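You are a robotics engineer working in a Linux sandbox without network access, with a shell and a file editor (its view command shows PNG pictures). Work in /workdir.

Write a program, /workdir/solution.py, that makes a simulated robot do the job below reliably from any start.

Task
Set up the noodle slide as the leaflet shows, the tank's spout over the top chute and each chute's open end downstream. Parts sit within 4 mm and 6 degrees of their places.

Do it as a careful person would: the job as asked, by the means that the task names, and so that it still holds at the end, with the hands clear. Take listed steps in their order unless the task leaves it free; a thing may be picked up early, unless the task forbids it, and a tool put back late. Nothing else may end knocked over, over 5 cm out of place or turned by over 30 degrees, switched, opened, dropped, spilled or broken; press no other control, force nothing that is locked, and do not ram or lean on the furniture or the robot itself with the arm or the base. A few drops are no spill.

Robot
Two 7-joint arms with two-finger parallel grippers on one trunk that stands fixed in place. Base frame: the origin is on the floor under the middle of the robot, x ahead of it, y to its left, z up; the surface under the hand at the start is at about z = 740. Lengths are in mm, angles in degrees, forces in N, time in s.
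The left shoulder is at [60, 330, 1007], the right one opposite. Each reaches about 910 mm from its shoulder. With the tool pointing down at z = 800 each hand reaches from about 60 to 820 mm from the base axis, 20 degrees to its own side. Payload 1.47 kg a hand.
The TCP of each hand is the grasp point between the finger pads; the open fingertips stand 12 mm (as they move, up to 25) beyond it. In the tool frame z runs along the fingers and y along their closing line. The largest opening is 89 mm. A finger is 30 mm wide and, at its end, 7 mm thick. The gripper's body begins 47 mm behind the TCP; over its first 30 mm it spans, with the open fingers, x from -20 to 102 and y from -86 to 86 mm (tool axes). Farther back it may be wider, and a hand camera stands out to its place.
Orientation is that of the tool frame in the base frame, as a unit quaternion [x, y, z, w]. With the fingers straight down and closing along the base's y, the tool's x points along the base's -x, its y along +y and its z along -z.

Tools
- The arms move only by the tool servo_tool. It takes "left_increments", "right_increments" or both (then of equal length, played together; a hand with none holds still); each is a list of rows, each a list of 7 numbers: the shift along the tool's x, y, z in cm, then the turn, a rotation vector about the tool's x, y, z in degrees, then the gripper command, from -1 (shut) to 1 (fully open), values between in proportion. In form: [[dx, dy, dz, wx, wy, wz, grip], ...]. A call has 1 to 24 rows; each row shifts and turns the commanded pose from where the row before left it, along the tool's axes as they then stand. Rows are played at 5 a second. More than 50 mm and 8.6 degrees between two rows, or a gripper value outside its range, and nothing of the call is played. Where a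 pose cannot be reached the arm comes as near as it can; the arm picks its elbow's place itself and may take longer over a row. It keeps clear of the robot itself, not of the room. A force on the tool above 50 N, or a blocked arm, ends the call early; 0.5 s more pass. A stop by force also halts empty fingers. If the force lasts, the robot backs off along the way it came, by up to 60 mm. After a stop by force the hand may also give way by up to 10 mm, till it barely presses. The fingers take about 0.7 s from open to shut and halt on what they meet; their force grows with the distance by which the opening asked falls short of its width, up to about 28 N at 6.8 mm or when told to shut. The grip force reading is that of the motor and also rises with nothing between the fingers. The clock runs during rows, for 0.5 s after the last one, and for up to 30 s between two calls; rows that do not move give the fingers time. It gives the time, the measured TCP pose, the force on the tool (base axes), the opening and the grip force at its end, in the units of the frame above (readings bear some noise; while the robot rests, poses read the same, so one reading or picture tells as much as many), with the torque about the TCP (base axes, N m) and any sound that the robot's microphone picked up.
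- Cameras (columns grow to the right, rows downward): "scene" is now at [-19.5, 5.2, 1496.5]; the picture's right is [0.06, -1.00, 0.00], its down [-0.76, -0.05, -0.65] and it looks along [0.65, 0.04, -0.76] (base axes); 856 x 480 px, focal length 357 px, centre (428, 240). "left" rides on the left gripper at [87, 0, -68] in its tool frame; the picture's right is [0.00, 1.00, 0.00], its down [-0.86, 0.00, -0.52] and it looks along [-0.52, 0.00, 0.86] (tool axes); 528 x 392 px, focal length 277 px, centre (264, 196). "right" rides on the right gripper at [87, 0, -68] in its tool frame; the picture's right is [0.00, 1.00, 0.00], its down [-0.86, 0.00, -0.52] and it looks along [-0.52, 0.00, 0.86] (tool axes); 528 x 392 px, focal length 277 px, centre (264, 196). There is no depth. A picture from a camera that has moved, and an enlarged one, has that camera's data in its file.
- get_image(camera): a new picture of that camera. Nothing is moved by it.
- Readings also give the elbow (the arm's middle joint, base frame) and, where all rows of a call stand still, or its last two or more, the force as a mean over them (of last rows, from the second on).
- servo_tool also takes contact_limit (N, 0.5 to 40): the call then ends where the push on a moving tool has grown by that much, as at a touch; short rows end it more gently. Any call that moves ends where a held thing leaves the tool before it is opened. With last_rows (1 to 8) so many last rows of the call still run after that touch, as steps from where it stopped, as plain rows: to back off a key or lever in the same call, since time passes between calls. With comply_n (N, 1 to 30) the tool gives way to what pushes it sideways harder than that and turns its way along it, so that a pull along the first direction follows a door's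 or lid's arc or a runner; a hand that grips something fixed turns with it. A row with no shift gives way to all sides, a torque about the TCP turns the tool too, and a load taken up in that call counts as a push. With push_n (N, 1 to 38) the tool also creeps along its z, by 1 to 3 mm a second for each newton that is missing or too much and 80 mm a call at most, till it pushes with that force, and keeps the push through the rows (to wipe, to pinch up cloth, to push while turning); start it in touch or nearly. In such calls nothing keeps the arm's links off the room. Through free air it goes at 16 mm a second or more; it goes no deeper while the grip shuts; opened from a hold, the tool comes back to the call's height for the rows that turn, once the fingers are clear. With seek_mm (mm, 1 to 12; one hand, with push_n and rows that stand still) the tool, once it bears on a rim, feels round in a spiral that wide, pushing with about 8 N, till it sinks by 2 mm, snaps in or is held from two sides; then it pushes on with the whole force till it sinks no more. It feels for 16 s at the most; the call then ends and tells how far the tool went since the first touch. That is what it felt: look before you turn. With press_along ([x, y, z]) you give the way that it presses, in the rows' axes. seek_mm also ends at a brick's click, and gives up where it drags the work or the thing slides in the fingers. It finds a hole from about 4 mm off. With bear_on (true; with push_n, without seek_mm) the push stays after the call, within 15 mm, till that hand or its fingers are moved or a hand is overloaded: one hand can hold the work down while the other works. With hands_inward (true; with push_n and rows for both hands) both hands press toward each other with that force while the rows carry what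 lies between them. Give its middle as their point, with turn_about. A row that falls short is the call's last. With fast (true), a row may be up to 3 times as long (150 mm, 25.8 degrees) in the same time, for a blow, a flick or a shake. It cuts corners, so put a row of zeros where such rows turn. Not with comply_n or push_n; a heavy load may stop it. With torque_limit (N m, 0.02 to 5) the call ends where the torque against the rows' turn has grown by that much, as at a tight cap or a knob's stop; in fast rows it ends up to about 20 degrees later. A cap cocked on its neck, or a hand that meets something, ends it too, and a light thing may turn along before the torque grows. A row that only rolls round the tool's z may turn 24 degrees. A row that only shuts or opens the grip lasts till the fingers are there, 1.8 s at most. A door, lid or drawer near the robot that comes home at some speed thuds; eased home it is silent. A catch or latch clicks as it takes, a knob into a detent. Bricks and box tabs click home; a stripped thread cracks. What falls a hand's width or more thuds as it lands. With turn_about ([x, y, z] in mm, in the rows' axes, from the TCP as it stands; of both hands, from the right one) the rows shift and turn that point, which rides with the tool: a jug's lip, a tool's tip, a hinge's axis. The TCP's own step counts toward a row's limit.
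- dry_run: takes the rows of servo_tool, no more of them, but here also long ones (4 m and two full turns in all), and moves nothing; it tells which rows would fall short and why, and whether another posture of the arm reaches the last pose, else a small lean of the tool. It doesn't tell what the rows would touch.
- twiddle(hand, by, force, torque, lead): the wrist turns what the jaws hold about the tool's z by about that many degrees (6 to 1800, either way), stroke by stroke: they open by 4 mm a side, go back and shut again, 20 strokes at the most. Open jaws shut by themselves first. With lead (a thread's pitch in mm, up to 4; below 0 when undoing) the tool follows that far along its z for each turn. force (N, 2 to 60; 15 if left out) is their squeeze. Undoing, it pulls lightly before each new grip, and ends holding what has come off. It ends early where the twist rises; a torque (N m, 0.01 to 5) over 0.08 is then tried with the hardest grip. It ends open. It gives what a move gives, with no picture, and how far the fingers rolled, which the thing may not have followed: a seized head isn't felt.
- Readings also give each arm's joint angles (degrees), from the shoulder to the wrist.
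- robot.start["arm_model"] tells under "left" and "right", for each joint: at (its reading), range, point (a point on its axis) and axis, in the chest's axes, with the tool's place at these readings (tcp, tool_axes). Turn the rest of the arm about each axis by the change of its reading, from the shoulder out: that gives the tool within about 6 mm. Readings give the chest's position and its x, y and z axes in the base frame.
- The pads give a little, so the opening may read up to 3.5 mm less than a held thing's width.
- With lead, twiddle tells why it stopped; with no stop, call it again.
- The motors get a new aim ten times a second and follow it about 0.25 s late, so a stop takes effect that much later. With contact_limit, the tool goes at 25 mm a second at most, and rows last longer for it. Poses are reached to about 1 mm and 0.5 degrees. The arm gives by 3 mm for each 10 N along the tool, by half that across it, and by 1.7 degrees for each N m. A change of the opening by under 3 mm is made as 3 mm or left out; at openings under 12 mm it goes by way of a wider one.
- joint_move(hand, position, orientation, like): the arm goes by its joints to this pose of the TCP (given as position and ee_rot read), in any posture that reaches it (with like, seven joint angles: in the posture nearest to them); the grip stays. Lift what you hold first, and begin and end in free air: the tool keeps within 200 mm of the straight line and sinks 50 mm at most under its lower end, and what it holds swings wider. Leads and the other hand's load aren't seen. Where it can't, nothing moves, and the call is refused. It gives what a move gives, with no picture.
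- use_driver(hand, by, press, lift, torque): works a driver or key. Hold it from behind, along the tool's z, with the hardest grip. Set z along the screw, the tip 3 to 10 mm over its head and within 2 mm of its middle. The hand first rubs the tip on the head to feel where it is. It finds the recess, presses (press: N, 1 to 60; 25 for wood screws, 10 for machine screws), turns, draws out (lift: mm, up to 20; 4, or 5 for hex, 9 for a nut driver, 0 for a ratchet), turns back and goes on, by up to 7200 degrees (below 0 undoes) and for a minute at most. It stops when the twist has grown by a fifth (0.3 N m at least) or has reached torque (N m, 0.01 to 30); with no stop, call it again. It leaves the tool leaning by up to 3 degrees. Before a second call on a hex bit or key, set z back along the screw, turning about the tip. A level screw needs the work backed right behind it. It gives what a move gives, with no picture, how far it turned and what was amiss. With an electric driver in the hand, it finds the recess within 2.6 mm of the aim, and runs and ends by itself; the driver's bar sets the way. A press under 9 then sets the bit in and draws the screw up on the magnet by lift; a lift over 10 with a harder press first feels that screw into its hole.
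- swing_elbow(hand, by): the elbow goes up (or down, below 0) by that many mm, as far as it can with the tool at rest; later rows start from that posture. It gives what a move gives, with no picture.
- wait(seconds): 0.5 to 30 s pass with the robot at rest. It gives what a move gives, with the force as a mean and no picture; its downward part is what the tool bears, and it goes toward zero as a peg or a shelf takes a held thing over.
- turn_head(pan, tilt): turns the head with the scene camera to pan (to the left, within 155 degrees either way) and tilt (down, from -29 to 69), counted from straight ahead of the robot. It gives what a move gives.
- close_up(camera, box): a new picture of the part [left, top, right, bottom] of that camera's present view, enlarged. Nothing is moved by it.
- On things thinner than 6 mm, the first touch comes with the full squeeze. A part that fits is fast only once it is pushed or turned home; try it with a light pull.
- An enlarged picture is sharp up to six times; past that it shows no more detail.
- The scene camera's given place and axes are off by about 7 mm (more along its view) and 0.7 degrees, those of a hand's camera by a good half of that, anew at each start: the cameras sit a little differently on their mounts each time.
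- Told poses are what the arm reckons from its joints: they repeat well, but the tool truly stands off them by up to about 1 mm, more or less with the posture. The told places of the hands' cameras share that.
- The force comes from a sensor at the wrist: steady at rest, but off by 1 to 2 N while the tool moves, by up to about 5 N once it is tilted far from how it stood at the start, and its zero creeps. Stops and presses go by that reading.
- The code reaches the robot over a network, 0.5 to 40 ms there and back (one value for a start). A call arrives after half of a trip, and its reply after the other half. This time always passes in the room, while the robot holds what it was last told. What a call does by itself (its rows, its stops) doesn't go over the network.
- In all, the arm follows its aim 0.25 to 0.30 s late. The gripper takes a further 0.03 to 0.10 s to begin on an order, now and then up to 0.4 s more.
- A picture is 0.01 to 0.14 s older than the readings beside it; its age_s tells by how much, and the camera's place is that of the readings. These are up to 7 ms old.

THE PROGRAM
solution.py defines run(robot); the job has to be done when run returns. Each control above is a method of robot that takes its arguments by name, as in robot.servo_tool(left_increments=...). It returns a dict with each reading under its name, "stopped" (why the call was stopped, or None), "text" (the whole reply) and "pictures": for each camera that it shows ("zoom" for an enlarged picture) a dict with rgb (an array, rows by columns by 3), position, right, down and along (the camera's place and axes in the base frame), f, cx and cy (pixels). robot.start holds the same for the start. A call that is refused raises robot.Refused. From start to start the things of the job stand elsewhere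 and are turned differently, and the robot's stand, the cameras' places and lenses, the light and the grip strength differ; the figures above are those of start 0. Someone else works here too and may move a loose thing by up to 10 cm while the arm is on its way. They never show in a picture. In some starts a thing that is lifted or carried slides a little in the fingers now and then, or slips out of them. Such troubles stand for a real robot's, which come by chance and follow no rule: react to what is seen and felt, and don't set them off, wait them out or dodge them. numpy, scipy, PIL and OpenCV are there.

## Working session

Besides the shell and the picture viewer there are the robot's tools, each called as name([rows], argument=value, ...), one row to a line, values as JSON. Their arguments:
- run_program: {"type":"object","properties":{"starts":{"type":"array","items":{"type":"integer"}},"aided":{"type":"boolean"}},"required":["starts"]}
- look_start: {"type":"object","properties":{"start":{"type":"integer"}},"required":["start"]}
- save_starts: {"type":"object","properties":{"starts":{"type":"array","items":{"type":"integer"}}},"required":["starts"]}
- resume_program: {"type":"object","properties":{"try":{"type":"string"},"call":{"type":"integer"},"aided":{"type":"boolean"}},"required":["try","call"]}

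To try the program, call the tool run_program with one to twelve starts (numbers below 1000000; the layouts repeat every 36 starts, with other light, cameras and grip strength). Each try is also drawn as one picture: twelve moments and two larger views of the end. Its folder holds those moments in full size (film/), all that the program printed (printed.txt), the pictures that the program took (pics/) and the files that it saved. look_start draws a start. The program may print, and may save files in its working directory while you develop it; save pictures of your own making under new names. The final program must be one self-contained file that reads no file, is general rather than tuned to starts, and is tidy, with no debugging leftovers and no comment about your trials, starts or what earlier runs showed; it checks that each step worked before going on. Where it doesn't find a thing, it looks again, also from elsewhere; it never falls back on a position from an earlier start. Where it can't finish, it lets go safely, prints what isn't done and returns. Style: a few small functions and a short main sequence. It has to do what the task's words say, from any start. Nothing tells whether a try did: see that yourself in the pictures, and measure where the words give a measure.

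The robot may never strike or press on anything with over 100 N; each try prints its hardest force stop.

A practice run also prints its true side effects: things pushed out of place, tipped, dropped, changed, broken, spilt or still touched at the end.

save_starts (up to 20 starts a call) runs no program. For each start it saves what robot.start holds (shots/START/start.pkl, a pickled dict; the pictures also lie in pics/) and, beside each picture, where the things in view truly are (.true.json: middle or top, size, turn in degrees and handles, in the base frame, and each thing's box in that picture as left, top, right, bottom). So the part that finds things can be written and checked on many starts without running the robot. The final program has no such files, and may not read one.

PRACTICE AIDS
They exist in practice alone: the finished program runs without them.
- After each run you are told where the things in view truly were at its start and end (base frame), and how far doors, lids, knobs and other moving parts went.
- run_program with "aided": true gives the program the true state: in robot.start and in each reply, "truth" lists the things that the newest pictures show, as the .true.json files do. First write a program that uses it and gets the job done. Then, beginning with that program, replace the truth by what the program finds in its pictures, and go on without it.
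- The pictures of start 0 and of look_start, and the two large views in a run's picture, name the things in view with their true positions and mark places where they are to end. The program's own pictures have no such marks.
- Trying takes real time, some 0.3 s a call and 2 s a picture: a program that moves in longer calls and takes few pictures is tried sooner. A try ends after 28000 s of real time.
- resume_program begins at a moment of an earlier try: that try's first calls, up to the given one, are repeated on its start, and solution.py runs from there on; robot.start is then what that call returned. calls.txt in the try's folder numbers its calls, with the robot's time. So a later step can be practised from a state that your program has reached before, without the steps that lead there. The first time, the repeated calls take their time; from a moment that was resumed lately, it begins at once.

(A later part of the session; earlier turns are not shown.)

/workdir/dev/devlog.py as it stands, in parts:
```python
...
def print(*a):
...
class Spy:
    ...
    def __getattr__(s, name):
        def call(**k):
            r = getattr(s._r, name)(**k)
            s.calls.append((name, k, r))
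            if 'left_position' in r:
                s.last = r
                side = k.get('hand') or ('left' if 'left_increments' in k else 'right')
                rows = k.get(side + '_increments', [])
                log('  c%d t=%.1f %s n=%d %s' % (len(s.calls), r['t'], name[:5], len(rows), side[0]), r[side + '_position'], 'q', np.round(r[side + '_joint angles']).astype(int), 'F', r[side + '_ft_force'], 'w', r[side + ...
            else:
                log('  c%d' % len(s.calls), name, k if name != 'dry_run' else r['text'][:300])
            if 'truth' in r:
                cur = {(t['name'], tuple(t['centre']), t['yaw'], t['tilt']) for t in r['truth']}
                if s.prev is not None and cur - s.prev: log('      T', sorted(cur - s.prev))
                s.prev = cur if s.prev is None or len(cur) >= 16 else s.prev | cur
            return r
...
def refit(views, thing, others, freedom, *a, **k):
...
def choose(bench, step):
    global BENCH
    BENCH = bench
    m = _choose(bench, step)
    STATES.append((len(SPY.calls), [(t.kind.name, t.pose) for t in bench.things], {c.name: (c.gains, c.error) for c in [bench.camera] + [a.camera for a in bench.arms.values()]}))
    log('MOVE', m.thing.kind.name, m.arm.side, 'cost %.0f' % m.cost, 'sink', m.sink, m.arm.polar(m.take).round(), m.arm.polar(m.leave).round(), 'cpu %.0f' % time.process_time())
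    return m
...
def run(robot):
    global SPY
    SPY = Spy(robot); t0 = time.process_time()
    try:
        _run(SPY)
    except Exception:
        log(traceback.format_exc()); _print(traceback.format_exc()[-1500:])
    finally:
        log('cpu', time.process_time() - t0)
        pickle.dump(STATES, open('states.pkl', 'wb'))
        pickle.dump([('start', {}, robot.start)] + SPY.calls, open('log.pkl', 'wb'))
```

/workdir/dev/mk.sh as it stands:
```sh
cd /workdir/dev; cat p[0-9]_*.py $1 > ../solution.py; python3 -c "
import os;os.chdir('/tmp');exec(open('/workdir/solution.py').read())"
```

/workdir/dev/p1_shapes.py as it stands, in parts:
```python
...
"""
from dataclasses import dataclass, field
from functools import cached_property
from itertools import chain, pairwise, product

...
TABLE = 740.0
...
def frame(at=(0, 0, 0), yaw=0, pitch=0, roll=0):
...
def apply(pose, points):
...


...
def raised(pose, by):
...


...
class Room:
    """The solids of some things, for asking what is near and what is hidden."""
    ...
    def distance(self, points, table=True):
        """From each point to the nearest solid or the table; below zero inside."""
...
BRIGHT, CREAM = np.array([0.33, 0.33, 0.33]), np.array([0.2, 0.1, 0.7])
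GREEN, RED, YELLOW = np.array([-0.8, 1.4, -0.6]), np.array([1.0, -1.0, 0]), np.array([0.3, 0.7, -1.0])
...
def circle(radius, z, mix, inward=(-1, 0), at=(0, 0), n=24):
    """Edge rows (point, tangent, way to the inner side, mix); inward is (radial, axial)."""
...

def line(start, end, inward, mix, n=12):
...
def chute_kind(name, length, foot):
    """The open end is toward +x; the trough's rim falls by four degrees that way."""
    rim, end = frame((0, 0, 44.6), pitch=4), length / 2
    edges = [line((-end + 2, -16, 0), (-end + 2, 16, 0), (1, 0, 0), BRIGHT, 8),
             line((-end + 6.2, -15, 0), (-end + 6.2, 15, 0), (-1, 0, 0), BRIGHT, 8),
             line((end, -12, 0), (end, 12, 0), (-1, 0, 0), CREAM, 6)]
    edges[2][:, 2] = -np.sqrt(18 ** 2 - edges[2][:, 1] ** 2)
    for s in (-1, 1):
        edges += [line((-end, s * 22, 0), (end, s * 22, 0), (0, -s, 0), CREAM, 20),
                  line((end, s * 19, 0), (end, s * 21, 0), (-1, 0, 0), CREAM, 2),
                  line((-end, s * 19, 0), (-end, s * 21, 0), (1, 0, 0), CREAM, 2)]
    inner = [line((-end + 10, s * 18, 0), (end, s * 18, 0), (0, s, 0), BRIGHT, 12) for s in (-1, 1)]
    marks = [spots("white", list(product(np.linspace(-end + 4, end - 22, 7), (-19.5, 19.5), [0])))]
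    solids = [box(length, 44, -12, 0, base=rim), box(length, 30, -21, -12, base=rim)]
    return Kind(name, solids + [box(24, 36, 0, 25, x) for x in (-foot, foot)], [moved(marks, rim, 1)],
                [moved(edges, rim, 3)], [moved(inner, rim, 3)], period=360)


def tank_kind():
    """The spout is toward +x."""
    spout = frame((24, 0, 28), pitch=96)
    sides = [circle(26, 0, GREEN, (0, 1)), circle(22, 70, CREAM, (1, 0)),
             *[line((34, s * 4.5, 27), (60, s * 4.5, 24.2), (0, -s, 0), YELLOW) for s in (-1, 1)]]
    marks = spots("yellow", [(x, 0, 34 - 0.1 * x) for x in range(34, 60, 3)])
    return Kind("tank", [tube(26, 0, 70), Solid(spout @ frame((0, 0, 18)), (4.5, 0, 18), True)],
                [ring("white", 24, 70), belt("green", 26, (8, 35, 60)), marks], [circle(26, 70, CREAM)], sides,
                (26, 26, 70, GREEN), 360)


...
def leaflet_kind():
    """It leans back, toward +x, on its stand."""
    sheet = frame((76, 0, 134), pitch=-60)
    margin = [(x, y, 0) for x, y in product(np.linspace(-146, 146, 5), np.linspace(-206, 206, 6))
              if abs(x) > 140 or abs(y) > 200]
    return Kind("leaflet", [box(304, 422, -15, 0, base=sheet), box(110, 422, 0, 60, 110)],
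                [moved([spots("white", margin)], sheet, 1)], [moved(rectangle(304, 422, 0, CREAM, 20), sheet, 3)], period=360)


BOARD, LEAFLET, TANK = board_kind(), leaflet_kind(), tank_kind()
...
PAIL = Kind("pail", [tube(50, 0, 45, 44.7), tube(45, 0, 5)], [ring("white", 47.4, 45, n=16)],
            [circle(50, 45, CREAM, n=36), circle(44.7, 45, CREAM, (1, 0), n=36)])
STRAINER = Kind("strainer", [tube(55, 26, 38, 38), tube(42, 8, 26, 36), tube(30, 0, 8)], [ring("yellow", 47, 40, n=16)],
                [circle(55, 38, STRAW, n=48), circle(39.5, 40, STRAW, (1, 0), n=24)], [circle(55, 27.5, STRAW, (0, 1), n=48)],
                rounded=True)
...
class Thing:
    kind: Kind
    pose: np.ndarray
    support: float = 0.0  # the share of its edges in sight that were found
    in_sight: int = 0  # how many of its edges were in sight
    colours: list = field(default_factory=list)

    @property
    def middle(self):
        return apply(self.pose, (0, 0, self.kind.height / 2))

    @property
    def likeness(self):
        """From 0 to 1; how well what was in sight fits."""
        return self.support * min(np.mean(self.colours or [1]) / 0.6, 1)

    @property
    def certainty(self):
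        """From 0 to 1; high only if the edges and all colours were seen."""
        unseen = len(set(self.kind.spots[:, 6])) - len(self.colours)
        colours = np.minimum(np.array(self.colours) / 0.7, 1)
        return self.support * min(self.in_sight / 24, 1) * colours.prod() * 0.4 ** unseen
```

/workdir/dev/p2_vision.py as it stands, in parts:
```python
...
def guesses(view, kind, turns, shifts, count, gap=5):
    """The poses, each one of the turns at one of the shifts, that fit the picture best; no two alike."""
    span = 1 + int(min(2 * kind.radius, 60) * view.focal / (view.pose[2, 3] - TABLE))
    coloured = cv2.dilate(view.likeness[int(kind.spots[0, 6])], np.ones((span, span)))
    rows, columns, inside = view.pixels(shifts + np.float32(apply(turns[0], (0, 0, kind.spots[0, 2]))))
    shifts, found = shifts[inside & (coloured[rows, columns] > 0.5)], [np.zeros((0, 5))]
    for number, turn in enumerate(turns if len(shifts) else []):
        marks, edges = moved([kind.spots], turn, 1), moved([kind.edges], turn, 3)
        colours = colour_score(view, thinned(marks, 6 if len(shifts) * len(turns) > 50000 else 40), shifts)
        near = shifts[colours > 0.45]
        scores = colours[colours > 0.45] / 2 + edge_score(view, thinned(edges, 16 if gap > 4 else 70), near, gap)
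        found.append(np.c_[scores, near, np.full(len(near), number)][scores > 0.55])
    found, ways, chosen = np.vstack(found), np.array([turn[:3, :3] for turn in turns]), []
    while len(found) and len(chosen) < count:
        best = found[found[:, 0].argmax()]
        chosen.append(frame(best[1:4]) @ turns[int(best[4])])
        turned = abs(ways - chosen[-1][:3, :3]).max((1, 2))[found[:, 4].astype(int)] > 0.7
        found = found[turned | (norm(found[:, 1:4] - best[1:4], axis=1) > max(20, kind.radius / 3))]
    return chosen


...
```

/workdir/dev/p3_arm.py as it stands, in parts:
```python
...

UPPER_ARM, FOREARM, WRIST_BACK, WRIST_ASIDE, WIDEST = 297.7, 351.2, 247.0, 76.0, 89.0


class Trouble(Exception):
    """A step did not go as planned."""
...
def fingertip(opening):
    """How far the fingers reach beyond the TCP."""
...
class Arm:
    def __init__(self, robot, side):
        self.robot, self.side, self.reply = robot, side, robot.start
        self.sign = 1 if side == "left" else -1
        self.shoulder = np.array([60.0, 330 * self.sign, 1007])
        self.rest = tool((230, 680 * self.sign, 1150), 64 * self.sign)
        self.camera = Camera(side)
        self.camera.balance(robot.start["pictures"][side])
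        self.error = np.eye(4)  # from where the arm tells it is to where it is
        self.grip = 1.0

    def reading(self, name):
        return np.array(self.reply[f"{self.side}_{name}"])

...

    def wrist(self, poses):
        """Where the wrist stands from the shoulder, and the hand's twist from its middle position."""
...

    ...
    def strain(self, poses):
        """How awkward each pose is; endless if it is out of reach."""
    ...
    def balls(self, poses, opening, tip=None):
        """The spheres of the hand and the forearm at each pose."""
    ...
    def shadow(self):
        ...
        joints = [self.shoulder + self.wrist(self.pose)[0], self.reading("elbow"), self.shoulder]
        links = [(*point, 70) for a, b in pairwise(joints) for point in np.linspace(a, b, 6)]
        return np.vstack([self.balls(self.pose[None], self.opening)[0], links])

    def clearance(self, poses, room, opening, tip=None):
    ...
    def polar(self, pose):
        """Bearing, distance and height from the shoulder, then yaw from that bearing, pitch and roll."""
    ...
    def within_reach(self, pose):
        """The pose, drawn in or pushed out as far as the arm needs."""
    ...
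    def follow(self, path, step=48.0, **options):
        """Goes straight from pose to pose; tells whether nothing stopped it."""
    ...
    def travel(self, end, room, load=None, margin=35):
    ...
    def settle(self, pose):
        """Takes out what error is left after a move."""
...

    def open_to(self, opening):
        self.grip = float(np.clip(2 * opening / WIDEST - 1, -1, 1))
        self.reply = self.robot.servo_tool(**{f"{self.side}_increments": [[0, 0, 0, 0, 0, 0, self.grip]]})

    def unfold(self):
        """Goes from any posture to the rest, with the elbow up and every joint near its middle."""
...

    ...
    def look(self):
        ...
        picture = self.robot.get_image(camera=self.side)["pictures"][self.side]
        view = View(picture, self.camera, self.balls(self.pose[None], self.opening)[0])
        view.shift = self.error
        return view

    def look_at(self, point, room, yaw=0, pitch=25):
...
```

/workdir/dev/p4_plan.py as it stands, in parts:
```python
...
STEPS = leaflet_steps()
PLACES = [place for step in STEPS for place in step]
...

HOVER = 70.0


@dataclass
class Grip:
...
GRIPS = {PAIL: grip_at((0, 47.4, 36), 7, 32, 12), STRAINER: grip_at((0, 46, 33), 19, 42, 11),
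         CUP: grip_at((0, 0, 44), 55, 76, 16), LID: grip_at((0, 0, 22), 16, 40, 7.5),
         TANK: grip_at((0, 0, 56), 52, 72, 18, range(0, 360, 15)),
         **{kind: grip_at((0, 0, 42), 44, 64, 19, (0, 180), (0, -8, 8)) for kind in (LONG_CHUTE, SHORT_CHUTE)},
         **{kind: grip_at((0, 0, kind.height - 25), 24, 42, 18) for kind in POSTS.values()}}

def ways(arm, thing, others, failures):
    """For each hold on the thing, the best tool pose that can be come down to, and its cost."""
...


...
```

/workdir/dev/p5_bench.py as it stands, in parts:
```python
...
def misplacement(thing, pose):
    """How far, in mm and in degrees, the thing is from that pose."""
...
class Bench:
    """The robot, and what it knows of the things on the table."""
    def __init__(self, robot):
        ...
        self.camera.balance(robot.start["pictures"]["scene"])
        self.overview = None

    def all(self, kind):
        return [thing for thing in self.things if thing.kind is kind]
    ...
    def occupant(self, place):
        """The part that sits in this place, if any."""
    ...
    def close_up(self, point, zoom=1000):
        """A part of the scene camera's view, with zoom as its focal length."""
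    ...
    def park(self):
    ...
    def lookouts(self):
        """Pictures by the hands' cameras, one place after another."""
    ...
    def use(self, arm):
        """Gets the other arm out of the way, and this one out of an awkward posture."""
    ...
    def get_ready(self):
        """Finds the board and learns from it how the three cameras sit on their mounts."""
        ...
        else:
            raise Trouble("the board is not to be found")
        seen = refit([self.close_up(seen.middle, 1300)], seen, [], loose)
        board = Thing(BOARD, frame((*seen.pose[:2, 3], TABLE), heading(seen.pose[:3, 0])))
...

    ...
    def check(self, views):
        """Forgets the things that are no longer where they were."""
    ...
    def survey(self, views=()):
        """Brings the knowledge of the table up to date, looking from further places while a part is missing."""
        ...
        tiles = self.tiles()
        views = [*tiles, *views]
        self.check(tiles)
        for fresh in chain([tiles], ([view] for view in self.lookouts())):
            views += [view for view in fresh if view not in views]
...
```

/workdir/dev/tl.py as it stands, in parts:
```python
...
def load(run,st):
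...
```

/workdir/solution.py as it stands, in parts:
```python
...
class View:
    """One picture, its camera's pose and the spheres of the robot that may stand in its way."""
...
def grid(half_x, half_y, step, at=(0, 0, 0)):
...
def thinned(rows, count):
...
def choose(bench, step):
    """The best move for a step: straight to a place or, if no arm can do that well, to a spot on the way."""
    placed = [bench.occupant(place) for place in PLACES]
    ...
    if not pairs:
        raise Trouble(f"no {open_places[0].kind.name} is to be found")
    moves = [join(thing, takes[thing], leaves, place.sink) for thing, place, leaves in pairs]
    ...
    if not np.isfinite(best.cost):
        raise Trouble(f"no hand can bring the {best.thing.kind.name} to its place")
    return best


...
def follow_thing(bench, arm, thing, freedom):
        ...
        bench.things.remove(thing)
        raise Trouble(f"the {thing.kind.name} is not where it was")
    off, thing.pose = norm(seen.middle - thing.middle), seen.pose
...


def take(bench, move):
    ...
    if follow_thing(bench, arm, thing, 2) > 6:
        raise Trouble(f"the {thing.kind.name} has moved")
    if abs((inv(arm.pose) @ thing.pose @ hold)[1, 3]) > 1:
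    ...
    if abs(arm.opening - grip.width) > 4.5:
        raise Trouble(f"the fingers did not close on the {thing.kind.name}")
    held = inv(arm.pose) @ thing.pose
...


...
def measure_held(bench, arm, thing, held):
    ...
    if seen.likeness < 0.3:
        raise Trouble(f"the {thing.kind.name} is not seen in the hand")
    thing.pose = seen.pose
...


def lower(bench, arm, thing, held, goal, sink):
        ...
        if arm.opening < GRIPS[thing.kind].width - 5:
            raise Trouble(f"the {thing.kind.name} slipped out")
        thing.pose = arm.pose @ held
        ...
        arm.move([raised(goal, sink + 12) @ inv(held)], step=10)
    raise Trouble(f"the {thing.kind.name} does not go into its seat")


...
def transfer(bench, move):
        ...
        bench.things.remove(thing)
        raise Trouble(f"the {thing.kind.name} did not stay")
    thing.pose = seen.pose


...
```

View /workdir/pics/m.png

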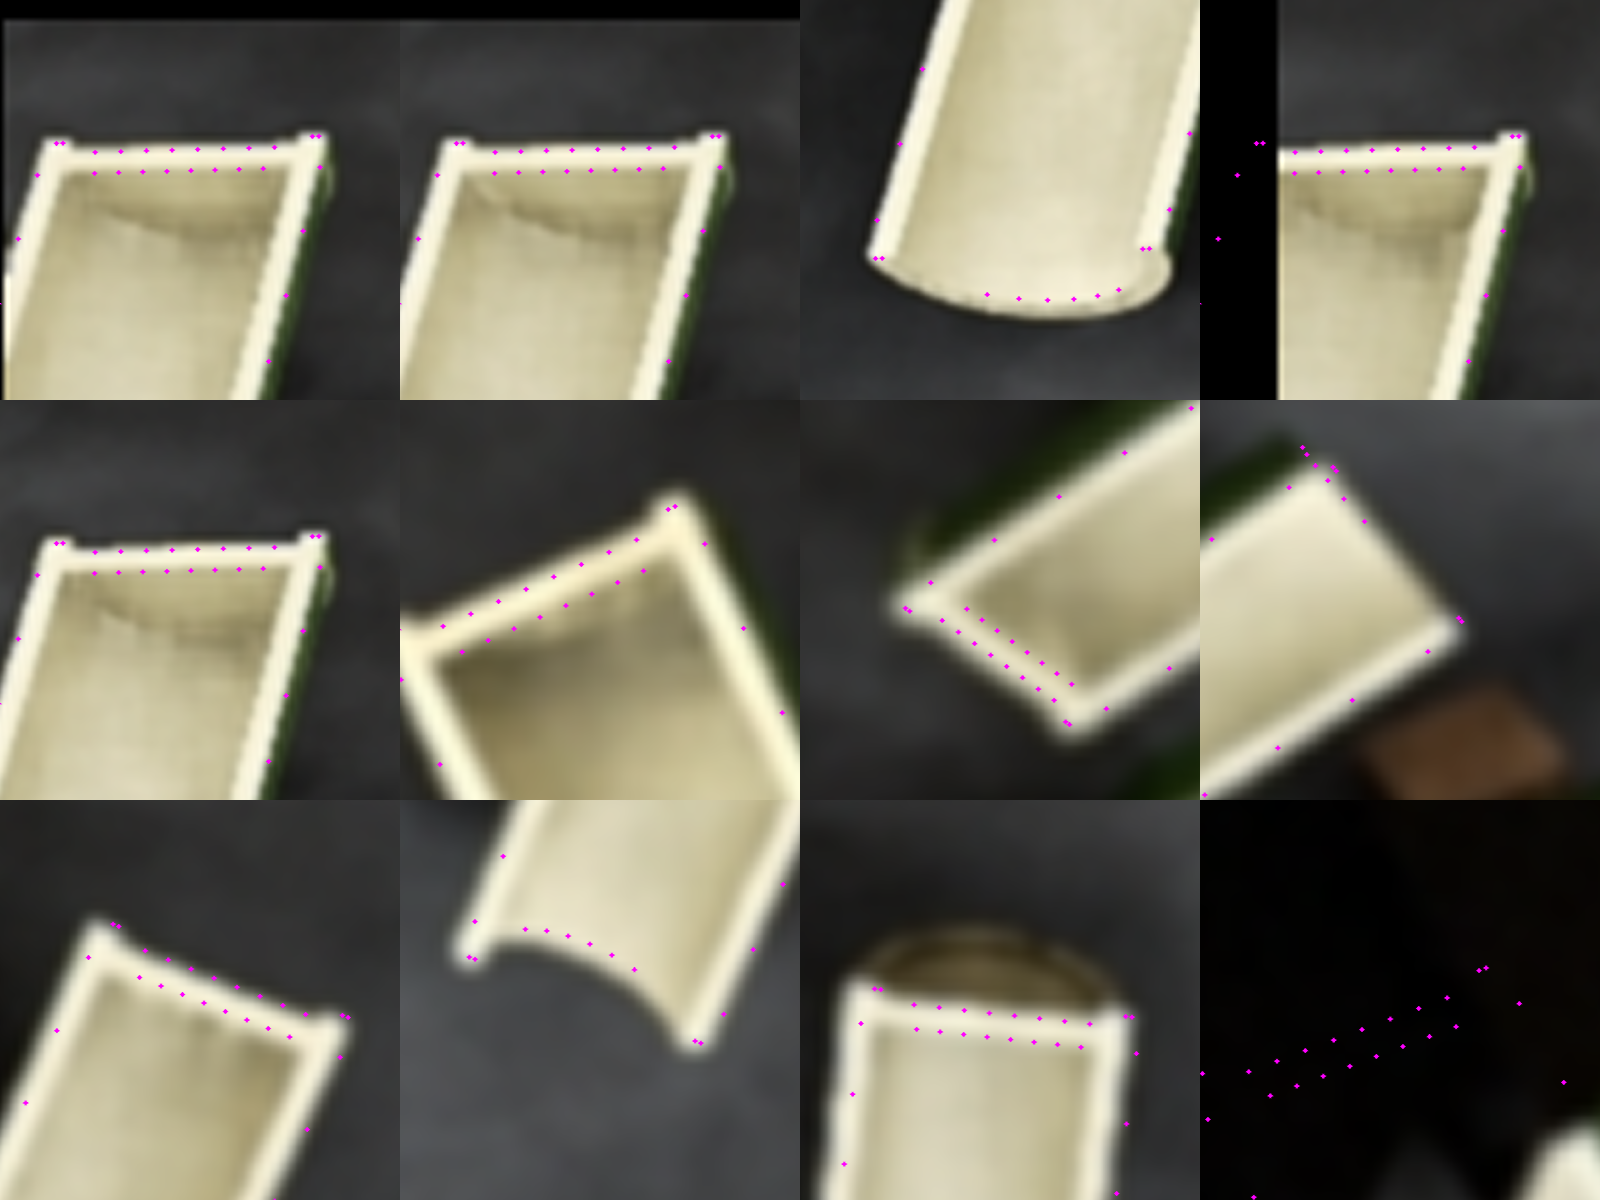

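```bash
cd /workdir/dev; grep -n "moved(" p*.py | cut -c1-170; sed -i 's/moved(edges, rim, 3)/moved(edges, rim, 2)/; s/moved(inner, rim, 3)/moved(inner, rim, 2)/; s/sheet, 3)\]/sheet, 2)]/' p1_shapes.py; sed -i 's/moved(\[kind.edges\], turn, 3)/moved([kind.edges], turn, 2)/' p2_vision.py; (python3 t6.py 0 1 2 3 4 & python3 t6.py 5 6 7 8 9; wait)
```

```text
p1_shapes.py:199:def moved(rows, pose, vectors):
p1_shapes.py:260:    return Kind(name, solids + [box(24, 36, 0, 25, x) for x in (-foot, foot)], [moved(marks, rim, 1)],
p1_shapes.py:261:                [moved(edges, rim, 3)], [moved(inner, rim, 3)], period=360)
p1_shapes.py:295:                [moved([spots("white", margin)], sheet, 1)], [moved(rectangle(304, 422, 0, CREAM, 20), sheet, 3)], period=360)
p2_vision.py:113:        marks, edges = moved([kind.spots], turn, 1), moved([kind.edges], turn, 3)
p2_vision.py:220:    marks, room, seen = moved([thing.kind.spots], thing.pose, 1), Room([thing, *others]), {}
   missing ['tank']
   missing ['tank']
   missing ['tank']
   missing ['tank']
0 24.8s  lt 1.00 e0/0 rk 0.86 e0/0 tn 0.83 e0/0 lgce 0.99 e1/0 lgce 0.90 e2/0 stce 0.95 e1/0 pl 0.99 e2/0 sr 0.74 e1/0 cp 0.93 e2/0 cp 0.92 e2/0 ltpt 0.75 e1/0 lgpt 0.90 e0/0 lgpt 0.84 e0/0 mmpt 0.86 e1/0 mmpt 0.84 e1/0 stpt 0.74 e1/0 stpt 0.74 e2/0 ld 1.00 e0/0 tk 0.86 e2/0
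   missing ['short post']
1 27.9s  lt 0.96 e0/0 rk 0.88 e0/0 tn 0.93 e0/0 lgce 0.96 e2/1 lgce 0.96 e2/1 stce 0.97 e2/0 pl 1.00 e0/0 sr 0.76 e1/0 cp 0.94 e1/0 cp 0.92 e0/0 ltpt 0.80 e1/0 lgpt 0.89 e0/0 lgpt 0.86 e0/0 mmpt 0.88 e1/0 mmpt 0.81 e2/0 stpt 0.62 e2/0 tk 0.95 e1/3 ld 1.00 e0/0 stpt 0.64 e2/0
2 27.3s  lt 0.99 e0/0 rk 0.75 e0/0 tn 0.97 e0/0 lgce 0.97 e1/1 lgce 0.95 e1/0 stce 1.00 e3/1 pl 1.00 e1/0 sr 0.78 e1/0 cp 0.92 e1/0 cp 0.92 e2/0 ltpt 0.84 e2/0 lgpt 0.86 e1/0 lgpt 0.86 e1/0 mmpt 0.90 e1/0 mmpt 0.77 e1/0 stpt 0.78 e1/0 stpt 0.78 e2/0 tk 0.96 e3/2 ld 1.00 e0/0
3 29.1s  lt 0.94 e0/0 rk 0.82 e0/0 tn 0.81 e0/0 lgce 0.96 e2/1 lgce 0.94 e3/1 stce 0.99 e4/1 pl 0.99 e3/0 sr 0.81 e5/0 cp 0.94 e5/0 cp 0.93 e5/0 ltpt 0.84 e4/0 lgpt 0.90 e4/0 lgpt 0.90 e3/0 mmpt 0.89 e4/0 mmpt 0.81 e3/0 stpt 0.80 e3/0 stpt 0.75 e7/0 tk 0.97 e6/3 ld 1.00 e0/0
   missing ['short post']
4 29.8s  lt 0.92 e0/0 rk 0.76 e0/0 tn 0.86 e0/0 lgce 0.97 e2/0 lgce 0.95 e2/0 stce 0.94 e2/0 pl 1.00 e1/0 sr 0.77 e1/0 cp 0.97 e0/0 cp 0.96 e1/0 ltpt 0.75 e1/0 lgpt 0.84 e0/0 lgpt 0.79 e1/0 mmpt 0.87 e2/0 mmpt 0.83 e1/0 stpt 0.66 e1/0 tk 0.97 e1/2 ld 1.00 e0/0 stpt 0.66 e2/0
   missing ['tank']
   missing ['tank']
   missing ['tank']
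   missing ['tank']
   missing ['tank']
   missing ['tank']
   missing ['tank']
5 32.4s  lt 0.98 e0/0 rk 0.85 e0/0 tn 0.92 e0/0 lgce 1.00 e2/0 lgce 0.90 e1/0 stce 0.93 e0/0 pl 0.99 e2/0 sr 0.82 e1/0 cp 0.91 e1/0 cp 0.91 e1/0 ltpt 0.80 e1/0 lgpt 0.91 e1/0 lgpt 0.88 e1/0 mmpt 0.85 e1/0 mmpt 0.84 e1/0 stpt 0.79 e2/0 stpt 0.66 e2/0 ld 1.00 e0/0
6 29.5s  lt 0.99 e0/0 rk 0.89 e0/0 tn 0.81 e0/0 lgce 0.95 e3/0 lgce 0.95 e3/0 stce 0.95 e3/0 pl 1.00 e2/0 sr 0.75 e1/0 cp 0.92 e1/0 cp 0.89 e1/0 ltpt 0.81 e1/0 lgpt 0.87 e1/0 lgpt 0.72 e1/0 mmpt 0.83 e0/0 mmpt 0.79 e0/0 stpt 0.69 e1/0 stpt 0.69 e0/0 tk 0.95 e1/2 ld 1.00 e0/0
7 28.1s  lt 0.99 e0/0 rk 0.84 e0/0 tn 0.81 e0/0 lgce 0.97 e0/0 lgce 0.88 e1/0 stce 0.99 e2/0 pl 1.00 e2/0 sr 0.82 e2/0 cp 1.00 e1/0 cp 0.97 e2/0 ltpt 0.82 e2/0 lgpt 0.90 e1/0 lgpt 0.88 e1/0 mmpt 0.94 e1/0 mmpt 0.87 e2/0 stpt 0.79 e3/0 stpt 0.75 e2/0 tk 0.97 e2/2 ld 1.00 e0/0
8 29.6s  lt 1.00 e0/0 rk 0.64 e0/0 tn 0.94 e0/0 lgce 0.96 e2/0 lgce 0.95 e2/0 stce 0.98 e2/0 pl 0.92 e3/0 sr 0.75 e3/0 cp 0.94 e2/0 cp 0.93 e1/0 ltpt 0.84 e3/0 lgpt 0.87 e3/0 lgpt 0.84 e3/0 mmpt 0.84 e3/0 mmpt 0.74 e3/0 stpt 0.69 e2/0 stpt 0.65 e2/0 tk 0.85 e1/2 ld 1.00 e0/0
9 26.5s  lt 0.98 e0/0 rk 0.72 e0/0 tn 0.92 e0/0 lgce 0.97 e1/0 lgce 0.96 e1/1 stce 0.94 e1/0 pl 1.00 e2/0 sr 0.73 e2/0 cp 0.91 e2/0 cp 0.83 e2/0 ltpt 0.82 e1/0 lgpt 0.89 e2/0 lgpt 0.84 e1/0 mmpt 0.87 e0/0 mmpt 0.84 e0/0 stpt 0.70 e2/0 stpt 0.67 e2/0 tk 0.90 e3/2 ld 1.00 e0/0
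```

```bash
cd /workdir/dev; python3 - <<'E'
s=open('p1_shapes.py').read()
s=s.replace("""    sides = [circle(26, 0, GREEN, (0, 1)), circle(22, 70, CREAM, (1, 0)),
             *[line((34, s * 4.5, 27), (60, s * 4.5, 24.2), (0, -s, 0), YELLOW) for s in (-1, 1)]]
""","""    edges = [circle(26, 70, CREAM), *[line((34, s * 4.5, 27), (60, s * 4.5, 24.2), (0, -s, 0), YELLOW) for s in (-1, 1)]]
    fine = [circle(26, 0, GREEN, (0, 1)), circle(22, 70, CREAM, (1, 0))]
""").replace("""marks], [circle(26, 70, CREAM)], sides,
                (26, 26, 70, GREEN), 360)""","""marks], edges, fine, (26, 26, 70, GREEN), 360)""")
open('p1_shapes.py','w').write(s)

s=open('p3_arm.py').read()
s=s.replace("links = [(*point, 70)","links = [(*point, 85)")
s=s.replace("""    def wrist(self, poses):""","""    @property
    def holding(self):
        return self.grip == -1 and self.opening > 3

    def wrist(self, poses):""")
s=s.replace("""        self.grip = 1.0

""","""        self.grip = 1.0
        self.view = None  # its last picture

""")
s=s.replace("""        view = View(picture, self.camera, self.balls(self.pose[None], self.opening)[0])
        view.shift = self.error
        return view
""","""        self.view = View(picture, self.camera, self.balls(self.pose[None], self.opening)[0])
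        self.view.shift = self.error
        return self.view
""")
s=s.replace("""    def unfold(self):""","""    def rise(self):
        self.follow([self.within_reach(raised(self.pose, height)) for height in (8, 18, 30, 45, HOVER)])

    def unfold(self):""")
s=s.replace("""76.0, 89.0
""","""76.0, 89.0
HOVER = 70.0
""")
open('p3_arm.py','w').write(s)

s=open('p4_plan.py').read()
i=s.index("HOVER = 70.0");s=s[:i]+s[i+len("HOVER = 70.0\n\n\n"):]
i=s.index("def ways(")
s=s[:i]+'''def ways(arm, thing, others, failures=(), held=None):
    """For each hold on the thing, or the one it is held by, the best tool pose to come down to, and its cost."""
    grip = GRIPS[thing.kind]
    holds, costs = (grip.holds, grip.costs) if held is None else (inv(held)[None], [0])
    spins = np.array([frame(yaw=yaw) for yaw in range(0, 1 if thing.kind.period else 360, 15)])
    poses = (thing.pose @ spins @ holds[:, None]).reshape(-1, 4, 4)
    costs = np.maximum(arm.strain(poses), arm.strain(raised(poses, HOVER))) + np.repeat(costs, len(spins)) / 2
    for failed in failures:
        costs += 30 * (abs(poses - failed)[:, :3, :3].max((1, 2)) < 0.3) * (norm(thing.middle - failed[:3, 3]) < 130)
    tried = np.flatnonzero(np.isfinite(costs) & (poses[:, 2, 2] < -0.3))
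    near = [other for other in others if norm(other.middle - thing.middle) < other.kind.radius + 450]
    gaps = np.full((2, len(poses)), -1.0)
    for gap, room in zip(gaps, (Room([thing] if held is None else []), Room(near))):
        gap[tried] = 99
        for lift in (0, 15, 32, 50, HOVER):
            gap[tried] = np.minimum(gap[tried], arm.clearance(raised(poses[tried], lift), room, grip.opening, fingertip(grip.width)))
            tried = tried[gap[tried] > 1]
    costs += 2 * np.maximum(12 - gaps[1], 0) + 10 * np.maximum(5 - gaps[1], 0) + np.where(gaps.min(0) > 1, 0, np.inf)
    best = costs.reshape(-1, len(spins)).argmin(1) + len(spins) * np.arange(len(holds))
    return poses[best], costs[best]


@dataclass
class Move:
    """An arm takes a thing at a tool pose and brings it to a goal, where it sinks so far into its seat."""
    cost: float
    arm: Arm
    thing: Thing
    take: np.ndarray
    goal: np.ndarray
    sink: float


def join(thing, takes, leaves, goal, sink):
    """The cheapest move made of each arm's ways to take the thing and to leave it."""
    moves = []
    for arm in takes:
        costs = takes[arm][1] + leaves[arm][1]
        moves.append(Move(costs.min(), arm, thing, takes[arm][0][costs.argmin()], goal, sink))
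    return min(moves, key=lambda move: move.cost)
'''
open('p4_plan.py','w').write(s)

s=open('p5_bench.py').read()
s=s.replace("""        self.overview = None
""","""        self.overview = None
        self.ground = []  # points where things have stood, so there is table between them
""")
s=s.replace("""        views = [*tiles, *views]
        self.check(tiles)
        for fresh in chain([tiles], ([view] for view in self.lookouts())):""","""        views = [*tiles, *views]
        self.check(tiles)
        for fresh in chain([views[:]], ([view] for view in self.lookouts())):""")
s=s.replace("""            raise Trouble("the board is not to be found")
""" ,"""            raise Trouble("the board is not to be found")
""")
s=s.rstrip()+"\n        self.ground += [thing.pose[:2, 3] for thing in self.things]\n"
open('p5_bench.py','w').write(s)
E
cat > p6_job.py <<'E'


# ---------------------------------------------------------------- choosing the next move

def options(bench, thing, instead_of):
    return {arm: ways(arm, thing, bench.others(instead_of), bench.failures) for arm in bench.arms.values()}


def free_spots(bench, thing, near):
    """Poses on the table, among the other things, where the thing could be set down; the nearest first."""
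    hull, room = cv2.convexHull(np.float32(bench.ground)), Room(bench.others(thing))
    points = [p for p in grid(300, 600, 40, (550, 0, TABLE)) if cv2.pointPolygonTest(hull, p[:2].tolist(), True) > 0]
    poses = (frame(p, yaw) for p in sorted(points, key=lambda p: norm(p[:2] - near[:2]))
             for yaw in range(0, thing.kind.period or 1, 90))
    skin = thinned(thing.kind.skin, 150) * (1, 1, 0)
    return (pose for pose in poses if min(room.distance(apply(pose, skin) + (0, 0, z), table=False).min() for z in (10, 60)) > 30)


def choose(bench, step):
    """The best move for a step: straight to a place or, if no arm can do that well, to a spot on the way."""
    placed = [bench.occupant(place) for place in PLACES]
    open_places = [place for place in step if not bench.occupant(place)]
    takes = {thing: options(bench, thing, thing) for kind in {place.kind for place in open_places}
             for thing in bench.all(kind) if thing not in placed}
    pairs = [(thing, place, options(bench, Thing(place.kind, bench.seat(place)), thing))
             for place in open_places for thing in takes if thing.kind is place.kind]
    if not pairs:
        raise Trouble(f"no {open_places[0].kind.name} is to be found")
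    moves = [join(thing, takes[thing], leaves, bench.seat(place), place.sink) for thing, place, leaves in pairs]
    for move, (_, place, _) in zip(moves, pairs):
        move.cost += 6 * open_places.index(place)
    best = min(moves, key=lambda move: move.cost)
    for thing, place, leaves in pairs[:2] if best.cost > 100 else []:
        for pose in islice(free_spots(bench, thing, (400, 0)), 0, 48, 3):
            between = options(bench, Thing(thing.kind, pose), thing)
            move = join(thing, takes[thing], between, pose, 0)
            move.cost += join(thing, between, leaves, pose, 0).cost + 30
            best = min(best, move, key=lambda move: move.cost)
    if not np.isfinite(best.cost):
        raise Trouble(f"no hand can bring the {best.thing.kind.name} to its place")
    return best


# ---------------------------------------------------------------- moving a part

def follow_thing(bench, arm, thing, freedom):
    """Fits a resting thing anew in the hand's picture; returns how far it was off."""
    seen = refit([arm.look()], thing, bench.others(thing), (freedom, freedom, 0.7, 0, 0, freedom / 2 * bool(thing.kind.period)))
    if seen.in_sight >= 12 and seen.likeness < 0.4:
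        bench.things.remove(thing)
        raise Trouble(f"the {thing.kind.name} is not where it was")
    off, thing.pose = norm(seen.middle - thing.middle), seen.pose
    return off


def take(bench, move):
    """Takes the thing and lifts it clear."""
    arm, thing, grip = bench.use(move.arm), move.thing, GRIPS[move.thing.kind]
    hold, arm.error = inv(thing.pose) @ move.take, np.eye(4)
    arm.open_to(grip.opening)
    arm.travel(raised(move.take, HOVER), Room(bench.things))
    follow_thing(bench, arm, thing, 6)
    arm.move([raised(thing.pose @ hold, 48), thing.pose @ hold], step=10, contact_limit=6)
    if follow_thing(bench, arm, thing, 2) > 6:
        raise Trouble(f"the {thing.kind.name} has moved")
    if abs((inv(arm.pose) @ thing.pose @ hold)[1, 3]) > 1:
        arm.move([thing.pose @ hold] * 2, step=5)
    arm.open_to(0)
    if abs(arm.opening - grip.width) > 4.5:
        arm.open_to(grip.opening)
        raise Trouble(f"the fingers did not close on the {thing.kind.name}")
    arm.load, arm.held = thing, inv(arm.pose) @ thing.pose
    arm.move([raised(arm.pose, 32)], step=10)


def both_views(bench, arm, thing):
    """Pictures of the thing by the hand's camera and the head's, each set right by the board in it."""
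    arm.error = np.eye(4)
    views, board = [arm.look(), bench.close_up(thing.middle, 1400)], bench.board
    for view, tip in zip(views, (1, 0)):
        freedom = (1, 1, tip, tip / 4, tip / 4, 0.4)
        seen = refit([view], board, bench.others(board), freedom, (5, 3, 2, 1.2), frame(thing.middle))
        if seen.in_sight > 30 and seen.support > 0.6:
            view.shift = board.pose @ inv(seen.pose)
    arm.error = views[0].shift
    return views


def measure_load(bench, arm):
    """Finds in the pictures how the thing now sits in the fingers."""
    thing = arm.load
    thing.pose = arm.pose @ arm.held
    views = both_views(bench, arm, thing)
    freedom = (2, 2, 2, 5, 4, 2) if thing.kind in (PAIL, STRAINER) else (3, 1, 3, 1.5, 4, 1.5)
    fits = []
    for swing, slide in product((0, 7, -7, 15, -15, 25, -25, 38, -38), (0, 10)):
        start = raised(arm.pose, -slide) @ frame(pitch=swing) @ arm.held
        fits.append(refit(views, Thing(thing.kind, start), bench.others(thing), freedom, (9, 6, 4, 3, 2, 1.2), arm.pose))
        if fits[0].likeness > 0.7:
            break
    seen = max(fits, key=lambda fit: fit.likeness)
    if seen.likeness < 0.3 or not arm.holding:
        raise Trouble(f"the {thing.kind.name} is not seen in the hand")
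    thing.pose, arm.held = seen.pose, inv(arm.pose) @ seen.pose


def carry(bench, arm, goal, height):
    """Brings the load to that height over its goal; returns the goal, turned as suits the hand if it is round."""
    thing, others = arm.load, bench.others(arm.load)
    (pose,), (cost,) = ways(arm, Thing(thing.kind, goal), others, held=arm.held)
    if not np.isfinite(cost):
        raise Trouble(f"the {thing.kind.name} cannot be set down as it is held")
    arm.travel(raised(pose, height), Room(others), apply(arm.held, thing.kind.skin), 20)
    return pose @ arm.held


def line_up(bench, arm, goal, height):
    """Holds the load straight over its goal, as the pictures show it."""
    for _ in range(5):
        measure_load(bench, arm)
        shift, turn = misplacement(arm.load, raised(goal, height))
        if shift > 15 or turn > 10:
            goal = carry(bench, arm, goal, height)
            continue
        arm.settle(raised(goal, height) @ inv(arm.held))
        if shift < 2 and turn < 1.5:
            break
    return goal


def seat(bench, arm, goal, sink):
    """Lowers the load till it rests at its goal."""
    thing, goal = arm.load, carry(bench, arm, goal, sink + 8)
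    for _ in range(4):
        goal = line_up(bench, arm, goal, sink + 8)
        arm.follow([raised(goal, -3) @ inv(arm.held)], step=2.5, contact_limit=5)
        if sink > 8 and arm.holding and (arm.pose @ arm.held)[2, 3] - goal[2, 3] > 2.5:
            arm.feel_way()
        if not arm.holding:
            raise Trouble(f"the {thing.kind.name} slipped out")
        thing.pose = arm.pose @ arm.held
        if thing.pose[2, 3] - goal[2, 3] < 2.5:
            return
        arm.move([raised(arm.pose, goal[2, 3] + sink + 8 - thing.pose[2, 3])], step=10)
    raise Trouble(f"the {thing.kind.name} does not go into its seat")


def let_go(arm):
    arm.open_to(GRIPS[arm.load.kind].opening)
    arm.load = None
    arm.rise()


def transfer(bench, move):
    arm, thing = move.arm, move.thing
    take(bench, move)
    measure_load(bench, arm)
    seat(bench, arm, move.goal, move.sink)
    let_go(arm)
    freedom = (2, 2, 2, 2, 2, 2 * bool(thing.kind.period))
    seen = refit(both_views(bench, arm, thing), thing, bench.others(thing), freedom, (5, 3, 2, 1.2))
    if seen.likeness < 0.4:
        bench.things.remove(thing)
        raise Trouble(f"the {thing.kind.name} did not stay")
    thing.pose = seen.pose


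def free_hand(bench, arm):
    """Sets down on the table whatever the hand still holds, and draws the hand up."""
    thing = arm.load
    if thing and arm.holding:
        for pose in islice(free_spots(bench, thing, arm.pose[:3, 3]), 60):
            if ways(arm, Thing(thing.kind, pose), bench.others(thing), held=arm.held)[1][0] < 40:
                with suppress(Trouble):
                    seat(bench, arm, pose, 0)
                    return let_go(arm)
                break
    if thing and arm.holding:
        arm.follow([raised(arm.pose, TABLE - arm.pose[2, 3])], step=5, contact_limit=4)
        let_go(arm)
    else:
        arm.load = None
        arm.rise()
    if thing:
        bench.things.remove(thing)


# ---------------------------------------------------------------- the job

def next_step(bench):
    return next((step for step in STEPS if not all(map(bench.occupant, step))), None)


def build(bench):
    """Makes move after move in the leaflet's order, looking the table over after a mishap and at the end."""
    bench.survey()
    troubles = 0
    for _ in range(22):
        if not next_step(bench) or troubles > 4:
            return
        move = choose(bench, next_step(bench))
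        try:
            transfer(bench, move)
            if not next_step(bench):
                bench.survey()
        except (Trouble, bench.robot.Refused) as trouble:
            print(trouble)
            troubles += 1
            free_hand(bench, move.arm)
            bench.survey([move.arm.look()])


def run(robot):
    bench = Bench(robot)
    try:
        bench.get_ready()
        build(bench)
    except (Trouble, robot.Refused) as trouble:
        print(trouble)
    with suppress(Trouble, robot.Refused):
        bench.park()
    undone = [place.kind.name for place in PLACES if not (bench.all(BOARD) and bench.occupant(place))]
    print("Not in place: " + ", ".join(undone) if undone else "The noodle slide is set up.")
E
python3 - <<'E'
s=open('/workdir/dev/p1_shapes.py').read()
s=s.replace("from dataclasses import","from contextlib import suppress\nfrom dataclasses import").replace("import chain, pairwise","import chain, islice, pairwise")
open('/workdir/dev/p1_shapes.py','w').write(s)
s=open('/workdir/dev/p3_arm.py').read()
s=s.replace("        self.view = None  # its last picture\n","        self.load, self.held = None, None  # the thing it has taken, and that thing's pose in the tool's frame\n")
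s=s.replace("""        self.view = View(picture, self.camera, self.balls(self.pose[None], self.opening)[0])
        self.view.shift = self.error
        return self.view
""","""        view = View(picture, self.camera, self.balls(self.pose[None], self.opening)[0])
        view.shift = self.error
        return view
""")
s=s.replace("""    def open_to(self, opening):
        self.grip = float(np.clip(2 * opening / WIDEST - 1, -1, 1))
        self.reply = self.robot.servo_tool(**{f"{self.side}_increments": [[0, 0, 0, 0, 0, 0, self.grip]]})
""","""    def stand(self, **options):
        self.reply = self.robot.servo_tool(**{f"{self.side}_increments": [[0, 0, 0, 0, 0, 0, self.grip]]}, **options)

    def open_to(self, opening):
        self.grip = float(np.clip(2 * opening / WIDEST - 1, -1, 1))
        self.stand()

    def feel_way(self):
        \"\"\"Presses down lightly and feels round till the load sinks into its seat.\"\"\"
        self.stand(push_n=8, seek_mm=3, press_along=(-self.pose[2, :3]).tolist())
""")
open('/workdir/dev/p3_arm.py','w').write(s)
s=open('/workdir/dev/devlog.py').read()
s=s.replace("m.arm.polar(m.leave).round()","m.goal[:3,3].round(1)")
s=s.replace("r.get('sound') or '')","r.get('sound') or '', ('TEXT '+r['text'][:400].replace('\\n',' ')) if 'seek_mm' in k else '')")
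s=s.replace("pickle.dump([('start', {}, robot.start)] + SPY.calls, open('log.pkl', 'wb'))","pickle.dump([('start', {}, robot.start)] + SPY.calls, open('log.pkl', 'wb'))")
open('/workdir/dev/devlog.py','w').write(s)
E
python3 t6.py 0 5 | cut -c1-400; sh mk.sh devlog.py; cat t7.py; python3 -m pyflakes ../solution.py 2>&1 | head
```

```text
   missing ['tank']
   missing ['tank']
0 25.2s  lt 1.00 e0/0 rk 0.86 e0/0 tn 0.83 e0/0 lgce 0.99 e1/0 lgce 0.90 e2/0 stce 0.95 e1/0 pl 0.99 e2/0 sr 0.74 e1/0 cp 0.93 e2/0 cp 0.92 e2/0 ltpt 0.75 e1/0 lgpt 0.90 e0/0 lgpt 0.84 e0/0 mmpt 0.86 e1/0 mmpt 0.84 e1/0 stpt 0.74 e1/0 stpt 0.74 e2/0 ld 1.00 e0/0 tk 0.89 e3/2
5 28.1s  lt 0.98 e0/0 rk 0.85 e0/0 tn 0.92 e0/0 lgce 1.00 e2/0 lgce 0.90 e1/0 stce 0.93 e0/0 pl 0.99 e2/0 sr 0.82 e1/0 cp 0.91 e1/0 cp 0.91 e1/0 ltpt 0.80 e1/0 lgpt 0.91 e1/0 lgpt 0.88 e1/0 mmpt 0.85 e1/0 mmpt 0.84 e1/0 stpt 0.79 e2/0 stpt 0.66 e2/0 tk 0.96 e2/1 ld 1.00 e0/0
"offline planner test"
from tl import *
KINDS={k.name:k for k in SEARCH_ORDER}
def world(st):
    S=pickle.load(open(f'/workdir/shots/{st}/start.pkl','rb'));B=Bench(FakeRobot(S))
    B.things=[Thing(KINDS[n],p) for n,p in pickle.load(open(f'things{st}.pkl','rb'))];B.ground=[t.pose[:2,3] for t in B.things];return B
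def plan_all(B):
    s=''
    for _ in range(25):
        step=next_step(B)
        if not step:break
        t0=time.time()
        try:m=choose(B,step)
        except Trouble as e:s+=' !!%s'%e;break
        a,b=m.arm.polar(m.take),m.arm.polar(m.leave)
        goal=m.leave@inv(m.take)@m.thing.pose
        s+=' %s%s:%s c%.0f(p%.0f %.0f>%.0f)'%('' if m.sink else 'RELAY ',''.join(w[0]+w[-1] for w in m.thing.kind.name.split()),m.arm.side[0],m.cost,a[4],a[3],b[3])
        m.thing.pose=goal
    return s
if __name__=='__main__':
  for st in map(int,sys.argv[1:]):
    t0=time.time();s=plan_all(world(st));print(st,'%.0fs'%(time.time()-t0),s)
python3.13: No module named pyflakes
```

```bash
cd /workdir; rm -rf runs/007* runs/009_start2 runs/009_start9
```

```text
(no output)
```

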